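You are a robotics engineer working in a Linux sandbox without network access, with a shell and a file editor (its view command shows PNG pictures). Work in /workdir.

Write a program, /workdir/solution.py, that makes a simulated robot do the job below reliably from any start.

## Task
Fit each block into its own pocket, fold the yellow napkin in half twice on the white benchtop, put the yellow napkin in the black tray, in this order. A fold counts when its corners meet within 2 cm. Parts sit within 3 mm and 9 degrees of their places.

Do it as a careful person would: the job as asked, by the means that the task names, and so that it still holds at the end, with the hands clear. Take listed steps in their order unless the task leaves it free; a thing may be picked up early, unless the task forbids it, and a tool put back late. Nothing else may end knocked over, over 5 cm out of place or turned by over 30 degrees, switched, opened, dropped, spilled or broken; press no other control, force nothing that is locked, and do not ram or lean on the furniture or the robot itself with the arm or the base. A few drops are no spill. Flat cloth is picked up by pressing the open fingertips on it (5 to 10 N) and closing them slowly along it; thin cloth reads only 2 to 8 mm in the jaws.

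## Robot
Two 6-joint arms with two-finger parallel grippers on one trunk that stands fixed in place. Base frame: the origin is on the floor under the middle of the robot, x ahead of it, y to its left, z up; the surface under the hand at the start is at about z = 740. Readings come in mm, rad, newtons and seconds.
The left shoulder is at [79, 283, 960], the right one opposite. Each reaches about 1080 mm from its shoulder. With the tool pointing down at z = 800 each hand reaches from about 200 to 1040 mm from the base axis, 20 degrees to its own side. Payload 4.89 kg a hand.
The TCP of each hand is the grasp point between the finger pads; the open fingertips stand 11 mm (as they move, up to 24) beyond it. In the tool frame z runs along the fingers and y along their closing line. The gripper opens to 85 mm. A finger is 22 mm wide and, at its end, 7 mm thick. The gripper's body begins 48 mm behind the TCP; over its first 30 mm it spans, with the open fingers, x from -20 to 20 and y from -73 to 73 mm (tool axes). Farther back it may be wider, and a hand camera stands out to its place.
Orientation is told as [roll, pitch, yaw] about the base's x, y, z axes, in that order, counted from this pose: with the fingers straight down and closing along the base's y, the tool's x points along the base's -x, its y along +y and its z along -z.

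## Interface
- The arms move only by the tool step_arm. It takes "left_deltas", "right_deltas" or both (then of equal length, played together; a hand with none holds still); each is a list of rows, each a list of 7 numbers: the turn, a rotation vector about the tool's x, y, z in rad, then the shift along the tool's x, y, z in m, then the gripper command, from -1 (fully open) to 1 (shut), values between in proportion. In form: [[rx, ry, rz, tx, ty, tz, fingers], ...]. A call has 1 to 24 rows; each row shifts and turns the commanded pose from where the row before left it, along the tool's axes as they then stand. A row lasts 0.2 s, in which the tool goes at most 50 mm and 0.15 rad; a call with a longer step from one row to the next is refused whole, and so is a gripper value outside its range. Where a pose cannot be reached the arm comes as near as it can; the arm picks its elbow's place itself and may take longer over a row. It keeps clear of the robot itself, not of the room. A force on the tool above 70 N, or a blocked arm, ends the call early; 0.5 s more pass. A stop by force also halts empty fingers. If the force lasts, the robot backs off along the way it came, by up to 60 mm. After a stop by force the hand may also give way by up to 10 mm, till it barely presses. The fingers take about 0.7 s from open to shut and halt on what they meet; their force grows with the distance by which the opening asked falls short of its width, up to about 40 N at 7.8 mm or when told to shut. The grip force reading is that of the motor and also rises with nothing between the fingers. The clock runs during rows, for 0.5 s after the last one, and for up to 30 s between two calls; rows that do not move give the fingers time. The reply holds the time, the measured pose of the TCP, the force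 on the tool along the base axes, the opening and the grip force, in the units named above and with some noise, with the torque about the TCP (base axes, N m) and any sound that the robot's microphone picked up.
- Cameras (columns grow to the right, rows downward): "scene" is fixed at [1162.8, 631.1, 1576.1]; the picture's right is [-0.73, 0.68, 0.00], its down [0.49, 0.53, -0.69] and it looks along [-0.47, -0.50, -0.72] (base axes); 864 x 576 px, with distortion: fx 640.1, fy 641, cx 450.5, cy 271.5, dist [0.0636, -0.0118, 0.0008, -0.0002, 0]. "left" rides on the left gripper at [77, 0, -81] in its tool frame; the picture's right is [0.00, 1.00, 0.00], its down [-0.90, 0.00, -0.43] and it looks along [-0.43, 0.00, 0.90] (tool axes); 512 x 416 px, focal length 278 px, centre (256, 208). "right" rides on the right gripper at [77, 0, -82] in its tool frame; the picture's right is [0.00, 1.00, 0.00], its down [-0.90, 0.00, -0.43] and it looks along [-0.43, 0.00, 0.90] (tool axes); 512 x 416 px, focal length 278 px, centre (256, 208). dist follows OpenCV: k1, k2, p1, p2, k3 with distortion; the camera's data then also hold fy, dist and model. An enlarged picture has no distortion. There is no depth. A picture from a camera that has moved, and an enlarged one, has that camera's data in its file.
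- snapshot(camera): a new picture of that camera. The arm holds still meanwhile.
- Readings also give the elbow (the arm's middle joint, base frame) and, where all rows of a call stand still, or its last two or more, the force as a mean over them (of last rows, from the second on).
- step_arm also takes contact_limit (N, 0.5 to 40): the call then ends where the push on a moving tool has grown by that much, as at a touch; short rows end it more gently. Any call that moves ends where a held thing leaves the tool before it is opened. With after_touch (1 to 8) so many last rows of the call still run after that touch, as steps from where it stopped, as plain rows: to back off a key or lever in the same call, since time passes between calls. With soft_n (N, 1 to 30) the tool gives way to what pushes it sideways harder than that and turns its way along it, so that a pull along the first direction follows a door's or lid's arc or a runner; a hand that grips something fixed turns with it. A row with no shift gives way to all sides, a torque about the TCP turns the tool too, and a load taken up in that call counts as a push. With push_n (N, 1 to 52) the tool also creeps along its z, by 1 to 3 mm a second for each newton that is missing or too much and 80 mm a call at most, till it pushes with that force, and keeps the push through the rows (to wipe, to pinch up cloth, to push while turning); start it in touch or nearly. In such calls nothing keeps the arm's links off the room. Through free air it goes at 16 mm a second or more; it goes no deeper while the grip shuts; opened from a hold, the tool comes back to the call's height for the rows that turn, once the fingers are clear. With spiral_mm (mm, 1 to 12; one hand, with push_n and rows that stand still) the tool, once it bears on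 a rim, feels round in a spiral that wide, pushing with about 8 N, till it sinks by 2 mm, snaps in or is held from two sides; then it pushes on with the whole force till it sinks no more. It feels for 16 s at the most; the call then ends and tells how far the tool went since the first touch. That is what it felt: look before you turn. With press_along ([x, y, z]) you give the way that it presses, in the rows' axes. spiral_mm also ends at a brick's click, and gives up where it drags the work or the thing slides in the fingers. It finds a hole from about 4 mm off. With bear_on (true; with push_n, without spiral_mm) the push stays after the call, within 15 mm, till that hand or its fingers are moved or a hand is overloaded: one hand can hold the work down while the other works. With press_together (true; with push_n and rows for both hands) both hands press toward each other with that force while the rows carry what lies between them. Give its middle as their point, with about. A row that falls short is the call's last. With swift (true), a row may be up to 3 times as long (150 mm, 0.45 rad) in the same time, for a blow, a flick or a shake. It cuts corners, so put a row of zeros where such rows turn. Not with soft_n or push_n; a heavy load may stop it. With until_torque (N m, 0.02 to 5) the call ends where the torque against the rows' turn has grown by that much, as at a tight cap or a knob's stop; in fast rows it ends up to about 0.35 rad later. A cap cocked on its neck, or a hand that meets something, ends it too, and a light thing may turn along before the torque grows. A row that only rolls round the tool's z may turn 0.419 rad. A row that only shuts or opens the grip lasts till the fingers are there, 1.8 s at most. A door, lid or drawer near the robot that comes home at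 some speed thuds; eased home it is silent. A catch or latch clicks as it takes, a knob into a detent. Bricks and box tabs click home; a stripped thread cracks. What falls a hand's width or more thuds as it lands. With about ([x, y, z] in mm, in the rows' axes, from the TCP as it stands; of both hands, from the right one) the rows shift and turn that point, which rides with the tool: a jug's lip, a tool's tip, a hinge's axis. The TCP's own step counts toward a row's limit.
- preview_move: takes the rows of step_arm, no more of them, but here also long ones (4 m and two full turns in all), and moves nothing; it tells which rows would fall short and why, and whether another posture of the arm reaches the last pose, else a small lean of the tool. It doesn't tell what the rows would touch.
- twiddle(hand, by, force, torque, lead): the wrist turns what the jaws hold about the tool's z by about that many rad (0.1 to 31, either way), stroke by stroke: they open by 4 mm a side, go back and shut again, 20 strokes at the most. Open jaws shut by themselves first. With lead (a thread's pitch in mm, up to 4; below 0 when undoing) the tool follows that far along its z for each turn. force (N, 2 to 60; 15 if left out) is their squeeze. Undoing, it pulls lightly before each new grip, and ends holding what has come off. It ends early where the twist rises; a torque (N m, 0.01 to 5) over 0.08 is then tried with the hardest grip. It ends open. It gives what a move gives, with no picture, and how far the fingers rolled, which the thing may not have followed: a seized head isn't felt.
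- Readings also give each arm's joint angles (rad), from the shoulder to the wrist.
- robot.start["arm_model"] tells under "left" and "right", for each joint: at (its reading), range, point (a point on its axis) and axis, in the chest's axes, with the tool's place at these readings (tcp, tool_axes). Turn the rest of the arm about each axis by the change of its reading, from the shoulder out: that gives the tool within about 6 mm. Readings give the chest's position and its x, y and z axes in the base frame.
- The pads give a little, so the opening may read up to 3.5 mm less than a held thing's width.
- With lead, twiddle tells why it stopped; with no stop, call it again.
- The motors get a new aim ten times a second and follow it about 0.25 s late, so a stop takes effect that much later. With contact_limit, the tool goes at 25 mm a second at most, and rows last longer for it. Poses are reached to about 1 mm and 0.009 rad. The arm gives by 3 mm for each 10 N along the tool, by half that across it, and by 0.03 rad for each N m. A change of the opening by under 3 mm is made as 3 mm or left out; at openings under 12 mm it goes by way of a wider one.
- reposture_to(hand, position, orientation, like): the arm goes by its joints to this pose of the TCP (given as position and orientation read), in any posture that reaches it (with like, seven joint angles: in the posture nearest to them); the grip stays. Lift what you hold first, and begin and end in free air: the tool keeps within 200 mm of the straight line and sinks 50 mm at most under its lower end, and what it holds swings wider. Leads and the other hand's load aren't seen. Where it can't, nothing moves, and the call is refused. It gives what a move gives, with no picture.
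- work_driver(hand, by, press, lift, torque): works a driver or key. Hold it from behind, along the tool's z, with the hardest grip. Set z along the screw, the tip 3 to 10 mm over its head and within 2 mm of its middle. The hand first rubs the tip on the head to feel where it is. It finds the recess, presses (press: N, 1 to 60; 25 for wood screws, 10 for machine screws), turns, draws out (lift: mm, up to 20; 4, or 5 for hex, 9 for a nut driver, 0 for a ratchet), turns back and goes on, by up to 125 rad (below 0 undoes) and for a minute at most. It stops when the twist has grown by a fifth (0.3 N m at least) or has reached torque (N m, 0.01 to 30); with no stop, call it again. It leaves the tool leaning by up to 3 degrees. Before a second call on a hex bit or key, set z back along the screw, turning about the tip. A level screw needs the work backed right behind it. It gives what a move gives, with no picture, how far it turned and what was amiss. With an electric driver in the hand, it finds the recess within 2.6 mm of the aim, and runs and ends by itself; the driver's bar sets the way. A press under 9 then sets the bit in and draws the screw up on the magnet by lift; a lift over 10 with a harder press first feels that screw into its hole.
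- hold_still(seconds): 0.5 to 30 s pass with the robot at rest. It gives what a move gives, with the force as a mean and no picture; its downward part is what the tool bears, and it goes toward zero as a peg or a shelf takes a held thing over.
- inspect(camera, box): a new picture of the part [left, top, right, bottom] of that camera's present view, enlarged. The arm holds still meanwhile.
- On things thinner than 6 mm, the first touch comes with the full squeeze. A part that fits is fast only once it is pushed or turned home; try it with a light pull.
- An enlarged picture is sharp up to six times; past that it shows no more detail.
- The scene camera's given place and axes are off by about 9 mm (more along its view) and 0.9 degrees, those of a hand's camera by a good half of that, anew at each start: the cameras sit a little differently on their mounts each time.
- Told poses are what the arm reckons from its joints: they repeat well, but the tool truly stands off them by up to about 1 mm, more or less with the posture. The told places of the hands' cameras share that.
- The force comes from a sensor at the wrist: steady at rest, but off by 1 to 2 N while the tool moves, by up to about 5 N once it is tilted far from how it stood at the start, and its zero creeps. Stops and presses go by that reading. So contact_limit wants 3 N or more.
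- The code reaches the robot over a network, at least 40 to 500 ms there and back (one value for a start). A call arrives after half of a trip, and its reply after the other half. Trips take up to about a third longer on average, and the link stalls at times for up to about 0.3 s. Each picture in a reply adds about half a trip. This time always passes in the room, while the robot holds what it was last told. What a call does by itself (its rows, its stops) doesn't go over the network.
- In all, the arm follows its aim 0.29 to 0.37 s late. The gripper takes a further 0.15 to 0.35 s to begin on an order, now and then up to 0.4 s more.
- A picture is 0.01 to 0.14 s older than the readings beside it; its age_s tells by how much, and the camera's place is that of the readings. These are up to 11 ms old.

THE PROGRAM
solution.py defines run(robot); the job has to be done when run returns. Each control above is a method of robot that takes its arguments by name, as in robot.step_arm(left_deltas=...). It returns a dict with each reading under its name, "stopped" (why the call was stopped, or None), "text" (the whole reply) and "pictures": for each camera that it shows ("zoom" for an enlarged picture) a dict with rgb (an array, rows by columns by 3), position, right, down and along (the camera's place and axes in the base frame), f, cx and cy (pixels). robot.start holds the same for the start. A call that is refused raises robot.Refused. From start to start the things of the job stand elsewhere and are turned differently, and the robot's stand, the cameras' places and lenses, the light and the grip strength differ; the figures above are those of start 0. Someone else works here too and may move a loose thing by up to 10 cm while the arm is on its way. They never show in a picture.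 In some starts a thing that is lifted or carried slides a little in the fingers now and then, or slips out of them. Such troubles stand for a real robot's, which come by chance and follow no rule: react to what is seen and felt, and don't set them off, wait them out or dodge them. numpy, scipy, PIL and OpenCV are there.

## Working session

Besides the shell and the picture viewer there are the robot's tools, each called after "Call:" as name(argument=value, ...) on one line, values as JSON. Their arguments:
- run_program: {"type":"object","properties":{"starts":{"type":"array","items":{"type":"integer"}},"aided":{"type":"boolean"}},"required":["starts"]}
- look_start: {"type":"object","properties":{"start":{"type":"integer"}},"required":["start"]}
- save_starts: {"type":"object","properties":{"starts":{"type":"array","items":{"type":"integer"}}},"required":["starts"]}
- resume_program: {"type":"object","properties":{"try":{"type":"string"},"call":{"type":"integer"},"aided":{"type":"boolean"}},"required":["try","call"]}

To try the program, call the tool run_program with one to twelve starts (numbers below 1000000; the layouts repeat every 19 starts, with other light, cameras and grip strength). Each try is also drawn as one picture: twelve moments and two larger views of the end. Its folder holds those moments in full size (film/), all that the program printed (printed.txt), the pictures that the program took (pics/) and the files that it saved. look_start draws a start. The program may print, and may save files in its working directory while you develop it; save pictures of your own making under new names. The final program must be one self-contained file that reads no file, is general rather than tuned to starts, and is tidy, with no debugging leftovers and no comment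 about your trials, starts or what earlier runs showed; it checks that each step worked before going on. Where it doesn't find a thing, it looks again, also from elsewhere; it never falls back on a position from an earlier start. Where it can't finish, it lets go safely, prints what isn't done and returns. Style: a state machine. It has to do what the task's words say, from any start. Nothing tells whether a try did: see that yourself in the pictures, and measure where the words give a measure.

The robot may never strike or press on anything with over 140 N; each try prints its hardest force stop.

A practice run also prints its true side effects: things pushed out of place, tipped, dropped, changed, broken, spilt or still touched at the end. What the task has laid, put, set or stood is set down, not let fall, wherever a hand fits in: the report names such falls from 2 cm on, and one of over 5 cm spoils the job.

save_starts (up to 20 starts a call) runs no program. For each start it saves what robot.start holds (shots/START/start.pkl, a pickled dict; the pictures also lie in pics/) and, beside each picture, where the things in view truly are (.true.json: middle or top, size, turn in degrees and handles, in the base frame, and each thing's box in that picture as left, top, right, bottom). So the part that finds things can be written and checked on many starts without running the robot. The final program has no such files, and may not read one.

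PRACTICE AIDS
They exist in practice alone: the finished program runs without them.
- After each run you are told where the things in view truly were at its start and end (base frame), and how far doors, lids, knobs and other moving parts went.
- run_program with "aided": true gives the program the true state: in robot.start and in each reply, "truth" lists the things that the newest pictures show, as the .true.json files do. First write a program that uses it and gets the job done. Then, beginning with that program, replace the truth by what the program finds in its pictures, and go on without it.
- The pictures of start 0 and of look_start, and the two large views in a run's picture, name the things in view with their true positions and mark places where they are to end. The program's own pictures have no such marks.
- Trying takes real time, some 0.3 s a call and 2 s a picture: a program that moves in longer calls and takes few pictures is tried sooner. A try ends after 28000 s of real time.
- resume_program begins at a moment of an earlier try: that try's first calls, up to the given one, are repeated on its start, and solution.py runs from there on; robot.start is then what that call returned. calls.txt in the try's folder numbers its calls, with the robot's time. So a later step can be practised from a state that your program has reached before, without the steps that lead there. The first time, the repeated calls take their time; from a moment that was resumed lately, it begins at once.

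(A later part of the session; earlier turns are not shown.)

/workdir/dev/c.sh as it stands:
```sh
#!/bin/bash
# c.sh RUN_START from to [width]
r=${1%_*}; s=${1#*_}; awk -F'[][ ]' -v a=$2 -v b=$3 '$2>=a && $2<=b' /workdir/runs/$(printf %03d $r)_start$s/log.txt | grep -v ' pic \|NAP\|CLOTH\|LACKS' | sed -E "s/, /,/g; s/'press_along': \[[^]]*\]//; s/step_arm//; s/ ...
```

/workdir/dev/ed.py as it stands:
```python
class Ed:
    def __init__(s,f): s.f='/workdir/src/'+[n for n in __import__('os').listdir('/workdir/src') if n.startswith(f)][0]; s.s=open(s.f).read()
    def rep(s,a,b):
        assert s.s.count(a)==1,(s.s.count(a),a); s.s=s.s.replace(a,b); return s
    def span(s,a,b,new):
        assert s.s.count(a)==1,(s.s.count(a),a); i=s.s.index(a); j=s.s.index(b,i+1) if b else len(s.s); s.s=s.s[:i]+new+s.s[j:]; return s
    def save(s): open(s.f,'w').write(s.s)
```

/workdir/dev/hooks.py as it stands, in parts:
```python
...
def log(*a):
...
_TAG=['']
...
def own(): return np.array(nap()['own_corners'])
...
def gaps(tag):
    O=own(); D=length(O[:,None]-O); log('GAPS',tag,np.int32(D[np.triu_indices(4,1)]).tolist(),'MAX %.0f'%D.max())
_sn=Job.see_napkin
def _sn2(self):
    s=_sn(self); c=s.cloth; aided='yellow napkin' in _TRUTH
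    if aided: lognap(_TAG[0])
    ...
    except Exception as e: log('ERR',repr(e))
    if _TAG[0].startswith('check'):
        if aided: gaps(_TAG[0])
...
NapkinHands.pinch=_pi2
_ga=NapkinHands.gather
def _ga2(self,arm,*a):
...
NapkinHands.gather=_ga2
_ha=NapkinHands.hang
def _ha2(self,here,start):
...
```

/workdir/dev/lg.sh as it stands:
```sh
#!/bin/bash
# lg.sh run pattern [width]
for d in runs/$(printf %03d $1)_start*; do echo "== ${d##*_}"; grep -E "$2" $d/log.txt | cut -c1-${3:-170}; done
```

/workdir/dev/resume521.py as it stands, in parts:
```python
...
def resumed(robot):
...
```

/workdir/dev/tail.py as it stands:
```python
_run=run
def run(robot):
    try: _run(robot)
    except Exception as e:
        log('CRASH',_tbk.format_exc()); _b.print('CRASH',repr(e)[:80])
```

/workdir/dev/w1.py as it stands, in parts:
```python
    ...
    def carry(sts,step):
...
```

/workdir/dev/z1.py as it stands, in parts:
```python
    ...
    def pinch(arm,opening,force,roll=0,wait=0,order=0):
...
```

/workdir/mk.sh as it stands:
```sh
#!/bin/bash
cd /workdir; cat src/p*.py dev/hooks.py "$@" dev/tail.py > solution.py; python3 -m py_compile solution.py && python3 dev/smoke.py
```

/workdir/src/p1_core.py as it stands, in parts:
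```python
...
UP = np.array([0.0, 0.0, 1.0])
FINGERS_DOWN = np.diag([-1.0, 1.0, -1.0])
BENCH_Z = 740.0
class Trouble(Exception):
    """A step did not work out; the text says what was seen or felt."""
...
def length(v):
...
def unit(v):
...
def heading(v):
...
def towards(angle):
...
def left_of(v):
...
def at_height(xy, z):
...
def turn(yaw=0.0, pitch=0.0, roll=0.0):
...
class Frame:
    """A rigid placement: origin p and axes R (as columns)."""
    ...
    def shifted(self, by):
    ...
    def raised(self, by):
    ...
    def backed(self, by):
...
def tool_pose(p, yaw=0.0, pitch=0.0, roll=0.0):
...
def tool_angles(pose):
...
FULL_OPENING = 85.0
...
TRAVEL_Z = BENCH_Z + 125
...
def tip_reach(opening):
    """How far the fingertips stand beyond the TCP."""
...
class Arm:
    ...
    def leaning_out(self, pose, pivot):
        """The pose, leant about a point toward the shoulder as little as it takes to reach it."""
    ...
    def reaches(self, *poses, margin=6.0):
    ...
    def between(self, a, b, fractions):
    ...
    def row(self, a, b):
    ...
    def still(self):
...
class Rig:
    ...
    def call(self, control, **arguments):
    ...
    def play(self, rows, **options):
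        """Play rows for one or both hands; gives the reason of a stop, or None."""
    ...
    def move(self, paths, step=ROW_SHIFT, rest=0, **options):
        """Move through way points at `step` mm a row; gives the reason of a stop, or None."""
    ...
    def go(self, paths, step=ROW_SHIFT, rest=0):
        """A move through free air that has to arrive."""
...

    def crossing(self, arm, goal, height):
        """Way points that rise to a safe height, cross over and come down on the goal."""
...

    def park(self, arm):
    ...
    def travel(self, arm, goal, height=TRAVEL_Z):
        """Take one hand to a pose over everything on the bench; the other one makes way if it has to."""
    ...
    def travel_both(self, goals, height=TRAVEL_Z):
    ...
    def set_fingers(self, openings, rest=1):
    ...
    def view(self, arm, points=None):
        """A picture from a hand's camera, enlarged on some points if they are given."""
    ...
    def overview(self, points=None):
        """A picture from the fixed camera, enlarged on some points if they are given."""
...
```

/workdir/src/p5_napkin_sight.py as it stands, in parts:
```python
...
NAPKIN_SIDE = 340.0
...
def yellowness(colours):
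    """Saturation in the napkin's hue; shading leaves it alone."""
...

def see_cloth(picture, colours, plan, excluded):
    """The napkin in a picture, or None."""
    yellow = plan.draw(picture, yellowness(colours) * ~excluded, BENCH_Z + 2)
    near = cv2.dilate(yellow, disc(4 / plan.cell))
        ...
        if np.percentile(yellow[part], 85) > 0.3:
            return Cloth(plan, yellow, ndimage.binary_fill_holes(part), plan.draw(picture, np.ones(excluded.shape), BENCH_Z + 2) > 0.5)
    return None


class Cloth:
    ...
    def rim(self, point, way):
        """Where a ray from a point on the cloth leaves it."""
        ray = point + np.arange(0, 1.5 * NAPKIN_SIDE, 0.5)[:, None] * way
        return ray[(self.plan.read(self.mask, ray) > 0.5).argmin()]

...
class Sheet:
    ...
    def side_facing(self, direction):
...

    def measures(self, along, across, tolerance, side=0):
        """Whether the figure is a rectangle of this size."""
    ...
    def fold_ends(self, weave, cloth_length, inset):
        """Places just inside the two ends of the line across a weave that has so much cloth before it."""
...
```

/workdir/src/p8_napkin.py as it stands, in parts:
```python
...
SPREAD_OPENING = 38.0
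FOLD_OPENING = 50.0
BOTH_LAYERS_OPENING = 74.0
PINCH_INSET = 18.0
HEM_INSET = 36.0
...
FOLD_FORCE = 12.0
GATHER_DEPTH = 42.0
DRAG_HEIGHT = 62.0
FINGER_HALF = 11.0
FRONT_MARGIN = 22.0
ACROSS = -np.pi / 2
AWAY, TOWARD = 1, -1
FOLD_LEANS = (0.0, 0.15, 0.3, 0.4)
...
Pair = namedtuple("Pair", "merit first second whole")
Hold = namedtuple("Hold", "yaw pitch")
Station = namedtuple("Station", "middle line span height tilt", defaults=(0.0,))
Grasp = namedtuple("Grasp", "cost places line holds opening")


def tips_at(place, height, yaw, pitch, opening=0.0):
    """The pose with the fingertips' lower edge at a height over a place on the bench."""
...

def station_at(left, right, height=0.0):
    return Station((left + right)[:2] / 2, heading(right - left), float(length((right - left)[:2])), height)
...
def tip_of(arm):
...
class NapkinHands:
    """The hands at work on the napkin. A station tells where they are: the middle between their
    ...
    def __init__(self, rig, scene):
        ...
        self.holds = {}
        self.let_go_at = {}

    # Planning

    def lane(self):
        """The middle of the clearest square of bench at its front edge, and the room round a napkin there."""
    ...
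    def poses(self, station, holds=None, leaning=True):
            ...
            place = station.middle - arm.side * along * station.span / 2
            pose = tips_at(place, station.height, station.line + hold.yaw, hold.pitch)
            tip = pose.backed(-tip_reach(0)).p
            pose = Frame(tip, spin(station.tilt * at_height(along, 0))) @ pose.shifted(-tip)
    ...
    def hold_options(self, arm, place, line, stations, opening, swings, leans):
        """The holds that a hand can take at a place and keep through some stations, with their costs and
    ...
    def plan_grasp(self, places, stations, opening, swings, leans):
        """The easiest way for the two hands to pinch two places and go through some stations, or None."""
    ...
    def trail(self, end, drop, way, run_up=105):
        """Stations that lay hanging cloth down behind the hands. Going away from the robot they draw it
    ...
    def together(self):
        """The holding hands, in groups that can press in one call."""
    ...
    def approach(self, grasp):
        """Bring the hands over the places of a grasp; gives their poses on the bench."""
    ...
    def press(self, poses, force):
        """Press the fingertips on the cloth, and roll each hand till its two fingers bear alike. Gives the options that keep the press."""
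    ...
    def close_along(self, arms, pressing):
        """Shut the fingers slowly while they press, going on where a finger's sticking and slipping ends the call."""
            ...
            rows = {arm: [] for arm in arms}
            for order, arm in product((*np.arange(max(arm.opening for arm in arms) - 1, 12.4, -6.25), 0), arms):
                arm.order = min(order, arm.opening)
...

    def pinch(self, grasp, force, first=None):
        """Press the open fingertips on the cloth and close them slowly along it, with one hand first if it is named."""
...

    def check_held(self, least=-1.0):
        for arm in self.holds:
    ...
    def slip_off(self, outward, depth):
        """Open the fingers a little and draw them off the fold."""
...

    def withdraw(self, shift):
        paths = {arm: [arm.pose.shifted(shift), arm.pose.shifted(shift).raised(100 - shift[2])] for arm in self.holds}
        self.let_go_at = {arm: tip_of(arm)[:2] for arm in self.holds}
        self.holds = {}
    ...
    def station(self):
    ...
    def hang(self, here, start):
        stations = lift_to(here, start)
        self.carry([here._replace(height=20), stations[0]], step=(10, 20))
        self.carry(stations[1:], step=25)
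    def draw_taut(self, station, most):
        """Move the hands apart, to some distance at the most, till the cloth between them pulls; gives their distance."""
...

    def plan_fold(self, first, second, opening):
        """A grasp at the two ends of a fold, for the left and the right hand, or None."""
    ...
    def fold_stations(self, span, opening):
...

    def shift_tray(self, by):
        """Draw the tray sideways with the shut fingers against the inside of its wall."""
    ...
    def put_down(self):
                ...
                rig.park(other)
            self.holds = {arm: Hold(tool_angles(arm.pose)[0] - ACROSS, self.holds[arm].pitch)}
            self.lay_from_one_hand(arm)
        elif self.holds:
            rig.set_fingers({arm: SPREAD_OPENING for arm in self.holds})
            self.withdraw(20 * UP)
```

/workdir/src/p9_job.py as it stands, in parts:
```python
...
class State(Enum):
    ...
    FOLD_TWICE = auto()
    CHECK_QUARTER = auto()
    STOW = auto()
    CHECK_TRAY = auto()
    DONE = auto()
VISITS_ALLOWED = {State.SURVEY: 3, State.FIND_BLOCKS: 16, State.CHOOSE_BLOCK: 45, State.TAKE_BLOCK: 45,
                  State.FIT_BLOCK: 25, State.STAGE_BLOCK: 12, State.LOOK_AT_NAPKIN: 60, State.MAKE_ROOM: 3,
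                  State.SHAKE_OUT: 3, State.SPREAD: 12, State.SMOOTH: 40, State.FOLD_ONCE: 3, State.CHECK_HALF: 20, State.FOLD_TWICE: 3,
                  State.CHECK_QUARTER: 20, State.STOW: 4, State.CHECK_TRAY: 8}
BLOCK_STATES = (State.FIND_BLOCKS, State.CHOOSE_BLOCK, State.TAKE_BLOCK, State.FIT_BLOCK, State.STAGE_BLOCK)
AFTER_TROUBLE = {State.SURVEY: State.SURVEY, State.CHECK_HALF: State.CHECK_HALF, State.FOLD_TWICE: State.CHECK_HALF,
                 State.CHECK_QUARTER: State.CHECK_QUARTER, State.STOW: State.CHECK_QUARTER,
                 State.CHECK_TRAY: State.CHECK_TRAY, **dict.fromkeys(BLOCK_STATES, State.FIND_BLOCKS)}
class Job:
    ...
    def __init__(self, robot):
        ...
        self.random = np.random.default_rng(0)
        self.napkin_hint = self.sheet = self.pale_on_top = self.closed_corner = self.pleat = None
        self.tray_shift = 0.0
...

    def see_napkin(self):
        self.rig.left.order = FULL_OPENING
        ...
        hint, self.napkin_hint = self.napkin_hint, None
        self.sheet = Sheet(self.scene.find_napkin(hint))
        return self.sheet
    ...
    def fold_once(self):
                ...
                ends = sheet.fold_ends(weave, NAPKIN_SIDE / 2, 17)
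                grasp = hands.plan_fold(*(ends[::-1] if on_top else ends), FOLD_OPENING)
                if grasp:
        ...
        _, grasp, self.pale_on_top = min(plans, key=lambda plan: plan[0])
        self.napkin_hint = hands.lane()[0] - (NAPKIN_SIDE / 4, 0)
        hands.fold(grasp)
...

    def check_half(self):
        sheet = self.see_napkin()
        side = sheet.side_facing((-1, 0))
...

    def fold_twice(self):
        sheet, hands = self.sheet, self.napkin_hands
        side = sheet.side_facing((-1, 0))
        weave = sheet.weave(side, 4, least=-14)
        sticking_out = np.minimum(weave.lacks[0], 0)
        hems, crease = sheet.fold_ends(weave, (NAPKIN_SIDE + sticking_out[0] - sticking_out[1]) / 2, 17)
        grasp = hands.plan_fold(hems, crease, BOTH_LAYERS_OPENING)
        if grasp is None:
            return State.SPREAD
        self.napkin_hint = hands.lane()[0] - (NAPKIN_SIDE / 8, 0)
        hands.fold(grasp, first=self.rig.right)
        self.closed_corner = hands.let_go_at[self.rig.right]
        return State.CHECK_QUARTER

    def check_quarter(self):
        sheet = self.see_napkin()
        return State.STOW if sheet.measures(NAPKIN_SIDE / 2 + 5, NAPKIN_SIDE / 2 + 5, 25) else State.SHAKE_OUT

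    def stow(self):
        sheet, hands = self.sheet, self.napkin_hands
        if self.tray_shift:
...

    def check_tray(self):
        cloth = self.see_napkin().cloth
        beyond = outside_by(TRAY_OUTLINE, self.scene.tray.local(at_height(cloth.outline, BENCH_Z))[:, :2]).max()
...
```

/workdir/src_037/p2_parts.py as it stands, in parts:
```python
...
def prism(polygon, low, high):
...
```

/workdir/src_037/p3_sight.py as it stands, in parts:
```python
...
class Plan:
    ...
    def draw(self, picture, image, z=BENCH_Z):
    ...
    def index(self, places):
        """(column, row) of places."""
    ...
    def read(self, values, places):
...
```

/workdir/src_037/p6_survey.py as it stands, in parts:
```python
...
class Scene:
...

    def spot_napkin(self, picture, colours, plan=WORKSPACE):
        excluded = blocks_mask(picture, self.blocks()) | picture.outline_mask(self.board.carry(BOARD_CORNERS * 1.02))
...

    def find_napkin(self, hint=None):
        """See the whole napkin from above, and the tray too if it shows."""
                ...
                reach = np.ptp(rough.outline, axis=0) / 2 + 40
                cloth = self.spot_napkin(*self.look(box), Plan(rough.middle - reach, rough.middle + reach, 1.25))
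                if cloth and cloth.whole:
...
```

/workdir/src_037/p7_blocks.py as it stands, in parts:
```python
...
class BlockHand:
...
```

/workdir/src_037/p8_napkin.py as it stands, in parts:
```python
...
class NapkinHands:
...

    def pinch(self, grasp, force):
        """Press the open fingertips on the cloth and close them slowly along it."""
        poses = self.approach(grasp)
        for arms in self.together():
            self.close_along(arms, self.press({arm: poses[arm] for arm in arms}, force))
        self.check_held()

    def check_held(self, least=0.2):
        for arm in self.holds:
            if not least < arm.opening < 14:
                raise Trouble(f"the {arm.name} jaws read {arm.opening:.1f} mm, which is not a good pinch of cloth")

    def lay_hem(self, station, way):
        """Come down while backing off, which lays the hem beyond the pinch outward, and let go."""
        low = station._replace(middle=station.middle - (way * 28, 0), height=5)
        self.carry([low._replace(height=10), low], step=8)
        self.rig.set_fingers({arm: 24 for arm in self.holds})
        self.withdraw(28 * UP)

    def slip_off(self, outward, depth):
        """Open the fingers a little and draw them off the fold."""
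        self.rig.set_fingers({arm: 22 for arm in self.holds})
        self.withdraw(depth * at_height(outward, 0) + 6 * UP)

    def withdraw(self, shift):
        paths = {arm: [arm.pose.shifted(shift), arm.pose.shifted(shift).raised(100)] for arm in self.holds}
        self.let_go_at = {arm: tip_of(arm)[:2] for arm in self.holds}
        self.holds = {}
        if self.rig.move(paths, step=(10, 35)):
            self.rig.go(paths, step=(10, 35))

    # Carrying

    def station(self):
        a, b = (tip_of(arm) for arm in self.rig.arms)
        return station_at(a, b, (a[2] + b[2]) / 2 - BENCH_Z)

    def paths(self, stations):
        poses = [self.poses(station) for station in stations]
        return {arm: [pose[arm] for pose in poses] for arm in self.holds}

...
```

```bash
cd /workdir; cp -r src /tmp/src_ctx9; cat > /tmp/e.py <<'E'
exec(open('dev/ed.py').read())
e=Ed('p1')
e.rep('''    def crossing(self, arm, goal, height):''','''    def allows(self, arm, path):
        """Whether a hand can go through some way points without meeting the robot itself."""
        if not arm.reaches(*path):
            return False
        poses = [arm.pose]
        for goal in path:
            poses += arm.between(poses[-1], goal, (1 / 3, 2 / 3, 1))
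        rows = [arm.row(a, b) for a, b in zip(poses, poses[1:])]
        return "fall short" not in self.call("preview_move", **{arm.name + "_deltas": rows})["text"]

    def crossing(self, arm, goal, height):''')
e.save()
e=Ed('p5')
e.rep('''        """Where a ray from a point on the cloth leaves it."""
        ray = point + np.arange(0, 1.5 * NAPKIN_SIDE, 0.5)[:, None] * way
        return ray[(self.plan.read(self.mask, ray) > 0.5).argmin()]''','''        """The last place on the cloth along a line through a point; the point itself if the line misses the cloth."""
        line = point + np.arange(-1.5 * NAPKIN_SIDE, 1.5 * NAPKIN_SIDE, 0.5)[:, None] * way
        on_cloth = line[self.plan.read(self.mask, line) > 0.5]
        return on_cloth[-1] if len(on_cloth) else point''')
e.save()
e=Ed('p8')
e.rep('BOTH_LAYERS_OPENING = 74.0\n','RIDGE_OPENING = 70.0\nSCOOP_OPENING = 48.0\n')
e.rep('GATHER_DEPTH = 42.0\nDRAG_HEIGHT = 62.0\n','OVERHANG = 27.0\nHEM_PITCH = 0.85\nEDGE_PITCHES = (0.85, 0.75, 0.62, 0.5, 0.42)\nNEAREST_SCOOP = 395.0\n')
e.rep('Hold = namedtuple("Hold", "yaw pitch")','Hold = namedtuple("Hold", "yaw pitch by_faces", defaults=(False,))')
e.rep('''Grasp = namedtuple("Grasp", "cost places line holds opening")
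''','''Grasp = namedtuple("Grasp", "cost places line holds opening")
Pickup = namedtuple("Pickup", "place axes at_corner")
''')
e.rep('''def station_at(''','''def pitched(way, pitch, twist=0.0):
    """The axes of a hand that points down and along a way, with one finger over the other unless it is twisted."""
    return turn(heading(way), -pitch) @ turn(np.pi / 2 + twist) @ FINGERS_DOWN


def lower_pad_at(place, axes, opening):
    """The pose of a pitched hand with the end of its lower pad at a place."""
    return Frame(place + np.sign(axes[2, 1]) * axes[:, 1] * opening / 2, axes).backed(tip_reach(opening))


def station_at(''')
e.rep('''            pose = tips_at(place, station.height, station.line + hold.yaw, hold.pitch)
            tip = pose.backed''','''            if hold.by_faces:
                twist = -3.1 * station.tilt
                apex = at_height(place + 24 * np.sin(twist) * left_of(along), BENCH_Z + station.height + 20 - 17 * np.sin(twist))
                poses[arm] = Frame(apex, pitched(along, hold.pitch, twist)).backed(tip_reach(0))
                continue
            pose = tips_at(place, station.height, station.line + hold.yaw, hold.pitch)
            tip = pose.backed''')
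e.rep("12.4, -6.25), 0), arms)","12.4, -6.25), 0, 0), arms)")
e.span('    def pinch(self, grasp, force, first=None):','    def check_held(','''    def pinch(self, grasp, force):
        """Press the open fingertips on the cloth and close them slowly along it."""
        poses = self.approach(grasp)
        for arms in self.together():
            self.close_along(arms, self.press({arm: poses[arm] for arm in arms}, force))
        self.check_held()

    def under_edge(self, edge, axes):
        """The opening with which a pitched hand goes under an edge that overhangs the bench and raises it, and the places of its lower pad."""
        ahead, way = axes[:, 2], unit(at_height(axes[:, 2], 0))
        under = at_height(edge, BENCH_Z - 10) - 5 * way + 22 * ahead
        run = min(OVERHANG, (self.scene.front - 2 - edge[0]) / max(way[0], 0.01))
        opening = min(FULL_OPENING, (24 - 23 * ahead[2]) / (ahead @ way))
        return opening, [under - 30 * ahead + 90 * UP, under - 55 * ahead, under, at_height(edge, BENCH_Z + 10) + run * way]

    def can_take_edge(self, arm, edge, axes):
        arm.order, places = self.under_edge(edge, axes)
        return self.rig.allows(arm, self.rig.crossing(arm, lower_pad_at(places[0], axes, arm.order), TRAVEL_Z)
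                               + [lower_pad_at(place, axes, arm.order) for place in places[1:]])

    def take_edge(self, arm, edge, axes):
        """Take an overhanging edge by its faces."""
        arm.order, places = self.under_edge(edge, axes)
        poses = [lower_pad_at(place, axes, arm.order) for place in places]
        self.rig.travel(arm, poses[0])
        self.holds[arm] = Hold(0.0, tool_pose(edge[:2].tolist() + [0]).lean, True)
        self.rig.go({arm: poses[1:]}, step=(20, 10, 6), rest=1)
        self.shut_from_above(arm, places[-1], places[-1], axes)

    def shut_from_above(self, arm, first, last, axes):
        """Shut a pitched hand while its lower pad goes from one place to another."""
        count = int(arm.order / 8)
        orders, places = (*np.linspace(arm.order, 13, count), 0), np.linspace(first, last, count + 1)
        poses = [lower_pad_at(place, axes, max(order, 4)) for place, order in zip(places, orders)]
        rows = []
        for arm.order, a, b in zip(orders[1:], poses, poses[1:]):
            rows.append(arm.row(a, b))
        self.rig.play({arm: rows + [arm.still()] * 2})

''')
e.rep("self.holds[arm] = Hold(0.0, tool_pose(edge[:2].tolist() + [0]).lean, True)","self.holds[arm] = Hold(0.0, poses[0].lean, True)")
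e.span('    def withdraw(self, shift):','        self.let_go_at = {arm','''    def withdraw(self, shift, back=0.0):
        """Draw the hands away from the cloth, by a shift and back along their fingers, and lift them."""
        clear = {arm: arm.pose.backed(back).shifted(shift) for arm in self.holds}
        paths = {arm: [pose, pose.raised(100 - shift[2])] for arm, pose in clear.items()}
''')
e.span('    def plan_fold(','    def shift_tray(','''    def fold_stations(self, span, opening, hem_at):
        """Stations that lay a hanging fold down with its hems at some x."""
        drop = (NAPKIN_SIDE - opening) / 2 + 5
        return self.trail(Station(np.array([hem_at + drop, self.lane()[0][1]]), ACROSS, span, 12, -0.45), drop, AWAY)

    def halving_stations(self, span):
        return self.fold_stations(span, FOLD_OPENING, max(self.scene.front + FRONT_MARGIN + 12, NEAREST_SCOOP * self.scoops))

    def plan_fold(self, first, second):
        """A grasp at the two ends of the first fold, for the left and the right hand, or None."""
        stations = self.halving_stations(length(first - second))
        return self.plan_grasp(dict(zip(self.rig.arms, (first, second))), [stations[0], stations[-1]], FOLD_OPENING, (0,), FOLD_LEANS)

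    def fold(self, grasp):
        """Lift the napkin by the line of the fold so that its halves hang together, and trail it down."""
        self.pinch(grasp, FOLD_FORCE)
        here = self.station()
        start = self.halving_stations(here.span)[0]
        self.hang(here, start)
        self.carry(self.halving_stations(self.draw_taut(start, NAPKIN_SIDE - 22) - 4), step=15)
        self.slip_off((AWAY, 0), FOLD_OPENING / 2)

    def quartering_stations(self, span):
        return self.fold_stations(span, RIDGE_OPENING, self.scene.front + FRONT_MARGIN + 42)

    def plan_ridge(self, crease, way):
        """How the right hand can pinch up the halved napkin's crease and keep it through the second fold."""
        stations = self.quartering_stations(130)
        options = self.hold_options(self.rig.right, crease, heading(way), [stations[0], stations[-1]], RIDGE_OPENING, (0, -0.1), (0.1, 0.25))
        if not options:
            raise Trouble("the right hand cannot make the second fold from where the napkin lies")
        _, hold, poses = min(options, key=lambda option: option[0] + option[1].pitch)
        return hold, poses[0]

    def pinch_ridge(self, hold, pose):
        rig, right = self.rig, self.rig.right
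        rig.go({right: [pose.raised(35)]}, step=20, rest=2)
        self.holds[right] = hold
        self.close_along([right], self.press({right: pose}, FOLD_FORCE))

    def take_half_at_edge(self, edge, crease):
        """Take the halved napkin's overhanging hems by their faces, and pinch up its crease."""
        rig, (left, right), way = self.rig, self.rig.arms, unit(crease - edge)
        hold, pose = self.plan_ridge(crease, way)
        axes = next((axes for axes in (pitched(way, pitch) for pitch in EDGE_PITCHES) if self.can_take_edge(left, edge, axes)), None)
        if axes is None:
            raise Trouble("the left hand cannot get under the hems")
        self.take_edge(left, edge, axes)
        right.order = RIDGE_OPENING
        rig.go({right: rig.crossing(right, pose.raised(70), TRAVEL_Z)})
        self.pinch_ridge(hold, pose)

    def take_half_on_bench(self, edge, crease):
        """Pinch up the halved napkin's crease till the ridge opens a tunnel under its hems, and take these by their faces."""
        rig, (left, right), way = self.rig, self.rig.arms, unit(crease - edge)
        hold, pose = self.plan_ridge(crease, way)
        axes = pitched(way, HEM_PITCH)
        before, inside, last = (at_height(edge + run * way, BENCH_Z + height) for run, height in ((-17, 7), (19, 7), (36, 20)))
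        left.order, right.order = SCOOP_OPENING, RIDGE_OPENING
        outside = lower_pad_at(before, axes, SCOOP_OPENING)
        rig.travel_both({left: outside.raised(60), right: pose.raised(70)})
        self.pinch_ridge(hold, pose)
        rig.go({left: [outside], right: [right.pose.raised(26)]}, step=8, rest=2)
        self.holds[left] = Hold(0.0, HEM_PITCH, True)
        rig.go({left: [lower_pad_at(inside, axes, SCOOP_OPENING)]}, step=6, rest=1)
        self.shut_from_above(left, inside, last, axes)

    def fold_again(self):
        """Let the halved napkin hang from the two ends of the second fold, trail it down, and press the loop that the left finger leaves."""
        rig, (left, right) = self.rig, self.rig.arms
        self.check_held(least=0.7)
        here = self.station()._replace(height=tip_of(right)[2] - BENCH_Z)
        stations = self.quartering_stations(here.span)
        self.hang(here, stations[0])
        self.holds[left] = Hold(0.0, HEM_PITCH, True)
        self.carry(stations, step=15)
        loop = tip_of(left)[:2] - (6, 4)
        rig.set_fingers({left: 16, right: 22})
        del self.holds[left]
        clear = left.pose.backed(12).shifted((0, 20, 0))
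        rig.go({left: [clear, clear.shifted((0, 20, 80))]}, step=(6, 20))
        self.slip_off((AWAY, 0), RIDGE_OPENING / 2)
        rig.park(right)
        self.pat(left, loop)

    def pat(self, arm, place):
        pose = arm.leaning_out(tips_at(place, 0, 0, 0), at_height(place, BENCH_Z))
        arm.order = 0
        self.rig.travel(arm, pose.raised(45))
        self.rig.move({arm: [pose.raised(-6)]}, step=6, contact_limit=12)
        self.rig.go({arm: [arm.pose.raised(80)]})

    def slide(self, edge, inward, goal):
        """Press on the folded napkin and slide it till a place on one edge is at a goal, with that edge along the bench's front."""
        rig, arm, angle = self.rig, self.rig.right, -heading(inward)
        place = edge + 55 * inward
        pressing = self.press(self.approach(Grasp(0.0, {arm: place}, -angle, {arm: Hold(0.0, 0.0)}, RIDGE_OPENING)), 9)
        shift, first = at_height(goal + (55, 0) - place, 0), arm.pose
        count = int(max(length(shift) / 8, abs(angle) / 0.09)) + 2
        poses = [Frame(first.p + t * shift, turn(t * angle) @ first.R) for t in np.linspace(0, 1, count)]
        rig.play({arm: [arm.row(a, b) for a, b in zip(poses, poses[1:])] + [arm.still()]}, **pressing)
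        self.withdraw(20 * UP)

    def plan_pickup(self, y):
        """Where and how the right hand can take the folded napkin's open edge once it overhangs the bench: from
        the robot's side, or, if the robot's stand leaves no room for that, along the edge at its corner."""
        x = self.scene.front - OVERHANG
        for at_corner, pitch, aside, twist in product((False, True), EDGE_PITCHES, (0, 70), (0, np.pi)):
            middle = np.array([x, y + aside])
            place = middle + (12, NAPKIN_SIDE / 4) if at_corner else middle
            axes = pitched(towards(ACROSS * at_corner), pitch, twist)
            if self.can_take_edge(self.rig.right, place, axes):
                return Pickup(middle, axes, at_corner)
        raise Trouble("the right hand cannot get under the folded napkin's edge")

    def stow(self, place, pickup):
        """Take all layers of the folded napkin by their faces, let it hang, and trail it down in the tray."""
        rig, arm = self.rig, self.rig.right
        self.take_edge(arm, place, pickup.axes)
        self.check_held(least=2.0)
        slant = ACROSS / 2 * pickup.at_corner
        half, pitch = NAPKIN_SIDE / 4 / np.cos(slant), arm.pose.lean

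        def pose_at(origin, run, height, lean):
            return origin @ Frame((run, 0, height), turn(0, pitch - lean) @ turn(-slant) @ pickup.axes).backed(tip_reach(0))

        here = Frame(at_height(tip_of(arm), BENCH_Z), turn(slant))
        rig.go({arm: [pose_at(here, 12, 80, min(pitch, 0.6)), pose_at(here, 60, 2 * half + 35, 0.3)]}, step=12)
        path = [(half + 15, 2 * half + 35, 0.3), (half + 5, 2 * half - 10, 0.3), (0.45 * half, 1.45 * half, 0.45),
                (60 - half, 55, 0.6), (27 - half, 20, 0.6)]
        for quarters in (0, 1, -1, 2):
            poses = [pose_at(self.scene.tray @ Frame((0, 0, 0), turn(slant + quarters * np.pi / 2)), *point) for point in path]
            if rig.allows(arm, poses + [poses[-1].backed(30)]):
                rig.go({arm: poses[:2]}, step=20, rest=2)
                self.check_held(least=2.0)
                rig.go({arm: poses[2:]}, step=10, rest=1)
                rig.set_fingers({arm: 18})
                self.withdraw(0 * UP, back=30)
                return
        raise Trouble("the right hand cannot lay the napkin in the tray")

''')
e.rep("self.carry([here._replace(height=20), stations[0]], step=(10, 20))","self.carry([here._replace(height=max(here.height, 0) + 20), stations[0]], step=(10, 20))")
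e.rep("            self.withdraw(20 * UP)\n\n" if False else """            rig.set_fingers({arm: SPREAD_OPENING for arm in self.holds})
            self.withdraw(20 * UP)""","""            rig.set_fingers({arm: max(arm.opening, SPREAD_OPENING) for arm in self.holds})
            self.withdraw(0 * UP, back=35)""")
e.rep("""            self.holds = {arm: Hold(tool_angles(arm.pose)[0] - ACROSS, self.holds[arm].pitch)}""","""            yaw, pitch, _ = tool_angles(arm.pose)
            self.holds = {arm: Hold(yaw - ACROSS, pitch)}""")
e.rep("        self.let_go_at = {}\n","        self.let_go_at = {}\n        self.scoops = False\n")
e.save()
e=Ed('p9')
e.rep("    CHECK_QUARTER = auto()\n","    CHECK_QUARTER = auto()\n    SLIDE_TO_EDGE = auto()\n")
e.rep("State.FOLD_TWICE: 3,","State.FOLD_TWICE: 8,")
e.rep("State.STOW: 4,","State.SLIDE_TO_EDGE: 8, State.STOW: 4,")
e.rep("State.STOW: State.CHECK_QUARTER,","State.SLIDE_TO_EDGE: State.CHECK_QUARTER, State.STOW: State.CHECK_QUARTER,")
e.rep("self.closed_corner = self.pleat = None","self.closed_corner = self.pleat = self.pickup = None")
e.rep("ends[::-1] if on_top else ends), FOLD_OPENING)","ends[::-1] if on_top else ends))")
e.rep("self.napkin_hint = hands.lane()[0] - (NAPKIN_SIDE / 4, 0)","self.napkin_hint = hands.halving_stations(0)[-1].middle - (NAPKIN_SIDE / 5, 0)")
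e.span('    def fold_twice(self):','    def check_quarter(','''    def fold_twice(self):
        sheet, hands, front = self.sheet, self.napkin_hands, self.scene.front
        weave = sheet.weave(sheet.side_facing((-1, 0)), 4, least=-14)
        sticking_out = np.minimum(weave.lacks[0], 0)
        hems, crease = sheet.fold_ends(weave, (NAPKIN_SIDE + sticking_out[0] - sticking_out[1]) / 2, 17)
        inward = unit(crease - hems)
        edge = hems - 17 * inward
        if hands.scoops:
            hands.take_half_on_bench(edge, crease)
        elif abs(front - OVERHANG - edge[0]) > 6:
            hands.slide(edge, inward, np.array([front - OVERHANG, edge[1]]))
            return State.CHECK_HALF
        else:
            hands.take_half_at_edge(edge, crease)
        self.napkin_hint = hands.lane()[0] - (NAPKIN_SIDE / 8, 0)
        hands.fold_again()
        self.closed_corner = hands.let_go_at[self.rig.right]
        return State.CHECK_QUARTER

''')
e.rep("return State.STOW if sheet.measures(","return State.SLIDE_TO_EDGE if sheet.measures(")
e.span('    def stow(self):','    def check_tray(','''    def slide_to_edge(self):
        sheet, hands = self.sheet, self.napkin_hands
        self.rig.park(self.rig.left)
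        if self.tray_shift:
            hands.shift_tray(-self.tray_shift)
            self.tray_shift = 0.0
        edge, inward = sheet.near_edge()
        self.pickup = hands.plan_pickup(edge[1])
        self.napkin_hint = self.pickup.place + (NAPKIN_SIDE / 4, 0)
        hands.slide(edge, inward, self.pickup.place)
        return State.STOW

    def stow(self):
        sheet = self.see_napkin()
        edge, inward = sheet.near_edge()
        if abs(edge[0] - self.pickup.place[0]) > 7:
            return State.SLIDE_TO_EDGE
        if self.pickup.at_corner:
            edge = sheet.cloth.rim(edge + 12 * inward, left_of(inward))
        self.rig.park(self.rig.left)
        self.napkin_hands.stow(edge, self.pickup)
        self.napkin_hint = self.scene.tray.p[:2]
        return State.CHECK_TRAY

''')
e.save()
e=Ed('p5')
e.rep('''    def measures(self,''','''    def near_edge(self):
        """The middle of the edge that faces the robot, and the way from it into the cloth."""
        outward = self.outward(self.side_facing((-1, 0)))
        return self.cloth.rim(self.corners.mean(0), outward), -outward

    def measures(self,''')
e.save()
s=open('dev/hooks.py').read()
a=s.index('_ga=NapkinHands.gather'); b=s.index('_ha=NapkinHands.hang')
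s=s[:a]+'''_sf=NapkinHands.shut_from_above
def _sf2(self,arm,*a):
    t=_TAG[0]; _TAG[0]='f_'+t; self.rig.view(arm); _TAG[0]=t
    _sf(self,arm,*a); log('FACES',arm.name,arm.opening,'pitch %.2f'%arm.pose.lean)
    _TAG[0]='g_'+t; self.rig.view(arm); _TAG[0]=t
NapkinHands.shut_from_above=_sf2
_pa=NapkinHands.pat
def _pa2(self,arm,place):
    t=_TAG[0]; _TAG[0]='b_pat'; self.rig.overview(prism(np.array([place+60,place-200]),740,780)); _TAG[0]=t
    if 'yellow napkin' in _TRUTH: gaps('before_pat')
    _pa(self,arm,place)
NapkinHands.pat=_pa2
'''+s[b:]
s=s.replace("if _TAG[0].startswith('check'):","if _TAG[0].startswith(('check','stow')):")
s=s.replace("'MAX %.0f'%D.max())","'MAX %.0f'%D.max(),np.int32(np.round(O[1:]-O[0])).tolist() if D.max()<80 else '')")
open('dev/hooks.py','w').write(s)
E
python3 /tmp/e.py; cat > dev/w3.py <<'E'
def run(robot):
    job=resumed(robot); job.napkin_hint=np.array([700,-220.]); job.tray_shift=-36; job.pale_on_top=None
    VISITS_ALLOWED.update({State.SHAKE_OUT:0,State.SPREAD:0,State.FIND_BLOCKS:0}); job.run(State.CHECK_HALF)
E
grep -n "def read" -A8 src/p3_sight.py; ./mk.sh dev/resume521.py dev/w3.py
```

```text
240:    def read(self, values, places):
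241-        return sample(np.float32(values), self.index(places))
242-
243-    def fill(self, polygon):
244-        mask = np.zeros(self.places.shape[:2], np.uint8)
245-        return cv2.fillPoly(mask, [np.int32(np.round(self.index(polygon) * 8))], 1, shift=3) > 0
246-
247-    def room(self, free):
248-        """Each cell's distance from the nearest one that is not free."""
smoke ok
```

Call:
resume_program(try="049_start15", call=386, aided=true)

```text
start 15: the program ran to its end; ended at 857 s after 55 calls; force stops 0; side effects: none; picture: runs/071_start15/film.png
truly, at the start (base frame, mm): block board middle [955.0, 77.0, 750.0], turned 40.0 degrees; square block middle [925.0, 253.0, 761.0], turned 166.0 degrees; round block middle [708.0, 32.0, 761.0], turned -103.0 degrees; hexagonal block middle [652.0, -49.0, 761.0], turned -45.0 degrees; triangular block middle [817.0, 362.0, 761.0], turned 133.0 degrees; oblong block middle [677.0, 112.0, 761.0], turned -30.0 degrees; half-round block middle [810.0, 13.0, 761.0], turned -86.0 degrees; pentagonal block middle [741.0, 303.0, 761.0], turned 18.0 degrees; oval block middle [792.0, 108.0, 761.0], turned -159.0 degrees; trapezoid block middle [647.0, 395.0, 761.0], turned -75.0 degrees; yellow napkin middle [818.0, -199.0, 760.0], its own corners [[808.0, -108.0, 741.0], [742.0, -179.0, 741.0], [819.0, -292.0, 741.0], [905.0, -139.0, 741.0]], 27% lying open; white benchtop top [925.0, -150.0, 740.0], turned -90.0 degrees; kit tray top [770.0, -485.0, 744.0], turned -90.0 degrees; black tray middle [770.0, -485.0, 755.0], turned -90.0 degrees
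truly, at the end (base frame, mm): block board middle [955.0, 77.0, 750.0], turned 40.0 degrees; square block middle [877.0, 84.0, 768.0], turned 129.0 degrees; round block middle [919.0, 119.0, 768.0], turned -95.0 degrees; hexagonal block middle [962.0, 155.0, 768.0], turned -21.0 degrees; triangular block middle [910.0, 37.0, 768.0], turned 160.0 degrees; oblong block middle [955.0, 77.0, 768.0], turned 39.0 degrees; half-round block middle [997.0, 114.0, 768.0], turned 40.0 degrees; pentagonal block middle [948.0, 0.0, 768.0], turned -33.0 degrees; oval block middle [990.0, 34.0, 768.0], turned -141.0 degrees; trapezoid block middle [1034.0, 69.0, 768.0], turned 40.0 degrees; yellow napkin middle [742.0, -195.0, 745.0], its own corners [[696.0, -95.0, 746.0], [708.0, -92.0, 741.0], [674.0, -120.0, 749.0], [674.0, -107.0, 749.0]], 26% lying open; white benchtop top [925.0, -150.0, 740.0], turned -90.0 degrees; kit tray top [771.0, -520.0, 744.0], turned -90.0 degrees
```

```bash
cd /workdir; dev/lg.sh 71 'STATE|FACES|GAPS|CRASH|PRINT|Error|line ' 200; python3 dev/sh.py 5 310 71_15 f_fold_twice,g_fold_twice,h_fold_twice,b_pat,s_check_quarter,f_stow,s_check_tray
```

```text
== start15
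[0 0s/4] STATE check_half 
[6 762s/10] GAPS check_half [9, 331, 333, 330, 332, 7] MAX 333 
[7 762s/11] STATE fold_twice 
[13 777s/34] STATE check_half 
[19 784s/41] GAPS check_half [15, 332, 334, 331, 333, 7] MAX 334 
[20 784s/42] STATE fold_twice 
[26 799s/63] FACES left 1.9 pitch 0.85
[43 843s/284] GAPS before_pat [13, 30, 23, 41, 36, 14] MAX 41 [[12, 3, -5], [-17, -25, 3], [-21, -11, 3]]
[46 851s/309] STATE check_quarter 
[50 856s/318] GAPS check_quarter [13, 33, 25, 44, 38, 13] MAX 45 [[12, 3, -5], [-22, -25, 3], [-22, -12, 3]]
[51 856s/319] PRINT Gave up at SHAKE_OUT: the napkin is not in the tray, folded twice.
```

View /workdir/v/a.png

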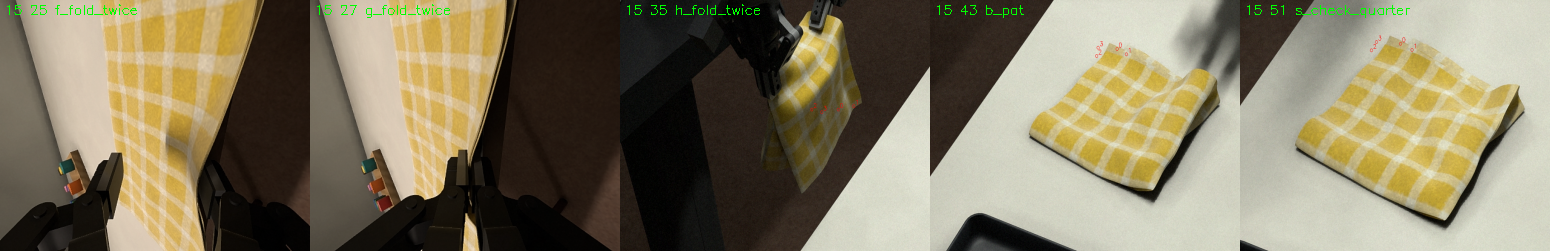

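```bash
cd /workdir; dev/lg.sh 71 'NAP|LEDGES|CLOTH' 220; dev/c.sh 071_start15 22 40 | cut -c1-250; python3 dev/pv.py 3 500 71_15
```

```text
== start15
[6 762s/10] NAP check_half [[622, -47, 741], [615, -48, 748], [618, -378, 751], [611, -380, 751]] open 0.51 top 751.0
[6 762s/10] CLOTH area 0.48 sides [164, 336, 164, 333] misfit 5 hems [(340, 2), (332, 2), (162, 2), (157, 2)]
[6 762s/10] LEDGES None [[-1, -2, -2, -2, -3], [173, 174, 173, 173, 171]] along [[-1, -3, -2, 0], [4, 3, 1, 0]]
[19 784s/41] NAP check_half [[560, -47, 735], [551, -48, 747], [557, -379, 748], [550, -381, 746]] open 0.49 top 751.0
[19 784s/41] CLOTH area 0.48 sides [167, 329, 166, 336] misfit 5 hems [(342, 2), (325, 2), (167, 2), (165, 2)]
[19 784s/41] LEDGES None [[0, -1, -1, 0, -1], [173, 173, 172, 172, 170]] along [[-1, -2, -3, 0], [-3, 3, 1, 1]]
[35 823s/163] NAP h_fold_twice [[540, -107, 814], [568, -106, 826], [505, -130, 818], [515, -117, 809]] open 0.12 top 959.0
[50 856s/318] NAP check_quarter [[696, -95, 746], [708, -92, 741], [674, -120, 749], [674, -107, 749]] open 0.26 top 768.0
[50 856s/318] CLOTH area 0.24 sides [165, 160, 163, 187] misfit 17 hems [(167, 2), (165, 1), (140, 1), (100, 1)]awk: fatal: cannot open file `/workdir/runs/057_startstart15/log.txt' for reading: No such file or directory
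```

View /workdir/v/a.png

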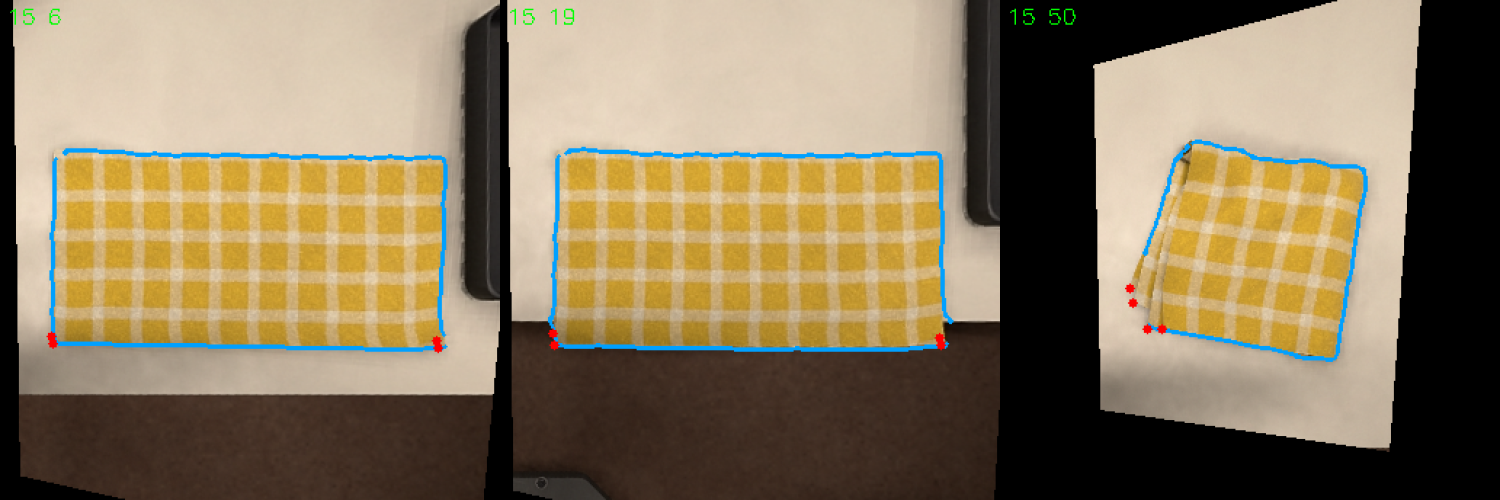

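```bash
cd /workdir; dev/c.sh 71_15 22 42 | cut -c1-260; echo; dev/c.sh 68_15 13 27 | cut -c1-260
```

```text
22 24  l p[540.6,-214.0,878.5] a[1.431,0.002,-0.808] f[-1.5,3.0,0.6] t0.10 w52.9
23 3  l p[538.4,-217.0,857.5] a[1.562,0.001,-0.847] f[-2.0,3.0,0.8] t0.09 w52.9
24 18  l p[574.5,-217.6,781.9] a[1.571,-0.002,-0.853] f[-2.5,2.1,-0.1] t0.19 w52.9
26 8  l p[554.8,-217.9,767.2] a[1.569,-0.002,-0.853] f[-1.9,2.9,0.7] t0.09 w1.9
26 FACES left 1.9 pitch 0.85
28 24  r p[698.1,-218.4,824.8] a[3.037,-0.104,-0.001] f[0.2,-0.3,0.2] t0.05 w69.9
29 4  r p[698.4,-218.5,791.4] a[3.035,-0.103,-0.001] f[0.2,-0.4,-0.2] t0.08 w69.9
30 9 {lim4} r p[698.7,-218.4,758.9] a[3.035,-0.103,0.0] f[0.0,0.0,1.8] t0.00 w69.9 stopped in row 9 (right hand): touch
31 3 {push12.0,} r p[699.4,-218.2,758.2] a[3.042,-0.094,0.002] f[-2.1,-0.3,9.4] t-0.05 w70.7
32 12 {push12.0,} r p[700.3,-218.0,766.5] a[3.04,-0.091,-0.005] f[-0.1,0.1,13.6] t0.15 w8.1
33 13  l p[554.9,-217.0,959.8] a[1.569,-0.002,-0.853] f[-0.2,2.9,0.0] t0.10 w1.9 r p[700.0,-217.3,944.0] a[3.047,-0.105,0.002] f[-0.9,-0.6,-0.6] t0.08 w3.7
34 12  l p[527.0,-138.1,961.5] a[0.007,0.002,-0.853] f[-2.3,1.0,1.3] t-0.09 w1.9 r p[528.0,-282.7,950.6] a[1.468,-0.098,0.009] f[0.5,0.0,-0.4] t-0.08 w3.3
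36 24  l p[755.4,-138.9,798.2] a[1.298,0.838,-0.199] f[-2.6,-2.1,1.7] t0.27 w1.9 r p[743.0,-283.0,803.8] a[1.44,-0.044,0.445] f[0.3,2.6,-0.5] t0.04 w3.3
37 5  l p[800.6,-138.4,771.7] a[1.3,0.84,-0.199] f[-3.6,-1.4,4.6] t0.30 w1.9 r p[788.4,-283.0,776.4] a[1.44,-0.044,0.445] f[-0.4,1.7,0.6] t0.05 w3.3
38 2  l p[800.8,-138.4,772.4] a[1.298,0.843,-0.199] f[-2.4,0.6,1.7] t0.33 w15.9 r p[788.6,-283.5,776.5] a[1.438,-0.043,0.443] f[-0.6,-0.2,0.4] t0.09 w22.6
39 11  l p[800.1,-89.8,858.6] a[1.305,0.836,-0.19] f[-2.1,1.0,1.1] t0.30 w15.9
40 2  r p[788.6,-283.5,776.5] a[1.438,-0.043,0.443] f[-0.6,-0.6,0.3] t0.04 w22.6
41 7  r p[823.6,-284.0,876.4] a[1.438,-0.043,0.441] f[-0.4,-0.6,-0.3] t-0.00 w22.6
42 15  r p[380.3,-540.7,1049.4] a[0.003,-0.0,0.003] f[-1.0,-0.6,-0.3] t-0.03 w22.6

13 9 {push12,} r p[763.2,-216.8,766.4] a[3.131,-0.094,0.002] f[-0.4,0.2,12.9] t0.13 w7.8
14 2  r p[763.2,-216.8,766.4] a[3.131,-0.094,0.002] f[-1.2,-0.2,12.5] t0.12 w7.8
15 8  l p[595.9,-214.8,777.7] a[1.559,-0.002,-0.853] f[-1.7,2.9,0.4] t0.08 w48.1 r p[761.8,-217.1,786.9] a[3.131,-0.098,0.002] f[-0.0,-0.4,-0.5] t0.08 w3.0
17 7  l p[631.2,-215.7,777.9] a[1.559,0.002,-0.845] f[-2.2,2.9,0.6] t0.13 w48.1
18 7  l p[631.2,-215.6,777.9] a[1.559,0.002,-0.845] f[-2.2,2.8,0.7] t0.13 w1.9
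18 MOVE left jaws 1.9
20 13  l p[631.2,-215.5,960.5] a[1.564,-0.0,-0.85] f[-1.2,2.8,-0.2] t0.10 w1.9 r p[761.5,-216.9,950.3] a[3.131,-0.098,0.002] f[0.0,-0.4,-0.8] t0.06 w3.0
21 12  l p[527.7,-144.8,960.6] a[0.0,-0.0,-0.854] f[-1.9,1.0,1.7] t-0.19 w1.9 r p[528.2,-275.0,950.2] a[1.573,-0.101,0.002] f[0.4,0.0,0.0] t-0.05 w3.0
22 MOVE jaws 1.9 3.0
23 24  l p[752.5,-146.3,802.8] a[1.231,0.817,-0.249] f[-3.7,-4.0,2.2] t0.33 w1.9 r p[740.3,-275.5,804.6] a[1.528,-0.093,0.429] f[0.8,5.0,-1.1] t0.08 w3.0
24 6  l p[810.2,-146.3,773.5] a[1.309,0.836,-0.194] f[-3.8,-2.8,6.4] t0.20 w1.9 r p[798.0,-275.6,774.7] a[1.526,-0.092,0.452] f[0.2,3.7,-0.1] t0.01 w3.0
26 2  l p[810.4,-147.0,774.2] a[1.305,0.845,-0.194] f[-2.2,0.4,2.2] t0.24 w15.9 r p[797.5,-276.7,775.0] a[1.526,-0.092,0.452] f[-0.2,1.0,-0.1] t-0.05 w21.8
27 11  l p[810.1,-97.5,859.1] a[1.314,0.831,-0.196] f[-2.4,1.6,1.5] t0.32 w15.9
```

```bash
cd /workdir
cat > /tmp/e.py <<'E'
exec(open('dev/ed.py').read())
e=Ed('p5')
e.rep('''def see_cloth(picture, colours, plan, excluded):
    """The napkin in a picture, or None."""
    yellow = plan.draw(picture, yellowness(colours) * ~excluded, BENCH_Z + 2)''','''def see_cloth(picture, colours, plan, excluded, layers):
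    """The napkin in a picture, taken to lie so many layers thick; or None."""
    level = BENCH_Z + 1 + 2 * layers
    yellow = plan.draw(picture, yellowness(colours) * ~excluded, level)''')
e.rep("plan.draw(picture, np.ones(excluded.shape), BENCH_Z + 2)","plan.draw(picture, np.ones(excluded.shape), level)")
e.save()
e=Ed('p6')
e.rep("def spot_napkin(self, picture, colours, plan=WORKSPACE):","def spot_napkin(self, picture, colours, plan=WORKSPACE, layers=1):")
e.rep("see_cloth(picture, colours, plan, excluded)","see_cloth(picture, colours, plan, excluded, layers)")
e.rep("def find_napkin(self, hint=None):","def find_napkin(self, hint=None, layers=1):")
e.rep("rough.middle + reach, 1.25))","rough.middle + reach, 1.25), layers)")
e.save()
e=Ed('p9')
e.rep("def see_napkin(self):","def see_napkin(self, layers=1):")
e.rep("self.scene.find_napkin(hint))","self.scene.find_napkin(hint, layers))")
e.rep('''    def check_half(self):
        sheet = self.see_napkin()''','''    def check_half(self):
        sheet = self.see_napkin(2)''')
e.rep('''    def check_quarter(self):
        sheet = self.see_napkin()''','''    def check_quarter(self):
        sheet = self.see_napkin(4)''')
e.rep('''    def stow(self):
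        sheet = self.see_napkin()''','''    def stow(self):
        sheet = self.see_napkin(4)''')
e.rep("cloth = self.see_napkin().cloth","cloth = self.see_napkin(4).cloth")
e.rep("np.array([front - OVERHANG, edge[1]]))","np.array([front - OVERHANG, max(edge[1], -185)]))")
e.save()
e=Ed('p8')
e.rep("RIDGE_OPENING, (0, -0.1), (0.1, 0.25))","RIDGE_OPENING, (0, -0.04, -0.1), (0.1, 0.25))")
e.rep("stations = self.quartering_stations(here.span)","stations = self.quartering_stations(min(here.span, 114))")
e.save()
s=open('dev/hooks.py').read()
s=s.replace("def _sn2(self):\n    s=_sn(self);","def _sn2(self,*a):\n    s=_sn(self,*a);")
open('dev/hooks.py','w').write(s)
E
python3 /tmp/e.py; cat >> dev/w3.py <<'E'
_ca=NapkinHands.carry
def _ca2(self,stations,step=20):
    if _TAG[0]=='fold_twice' and len(stations)>5:
        for part in (stations[:3],stations[3:4],stations[4:5],stations[5:]):
            _ca(self,part,step); t=_TAG[0]; _TAG[0]='t3'; c=part[-1].middle; self.rig.overview(prism(np.array([c-(150,90),c+90]),740,800+part[-1].height)); _TAG[0]=t
            O=own(); log('MOVE',np.int32(np.round(O-tip_of(self.rig.left))).tolist())
    else: _ca(self,stations,step)
NapkinHands.carry=_ca2
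E
./mk.sh dev/resume521.py dev/w3.py
```

```text
smoke ok
```

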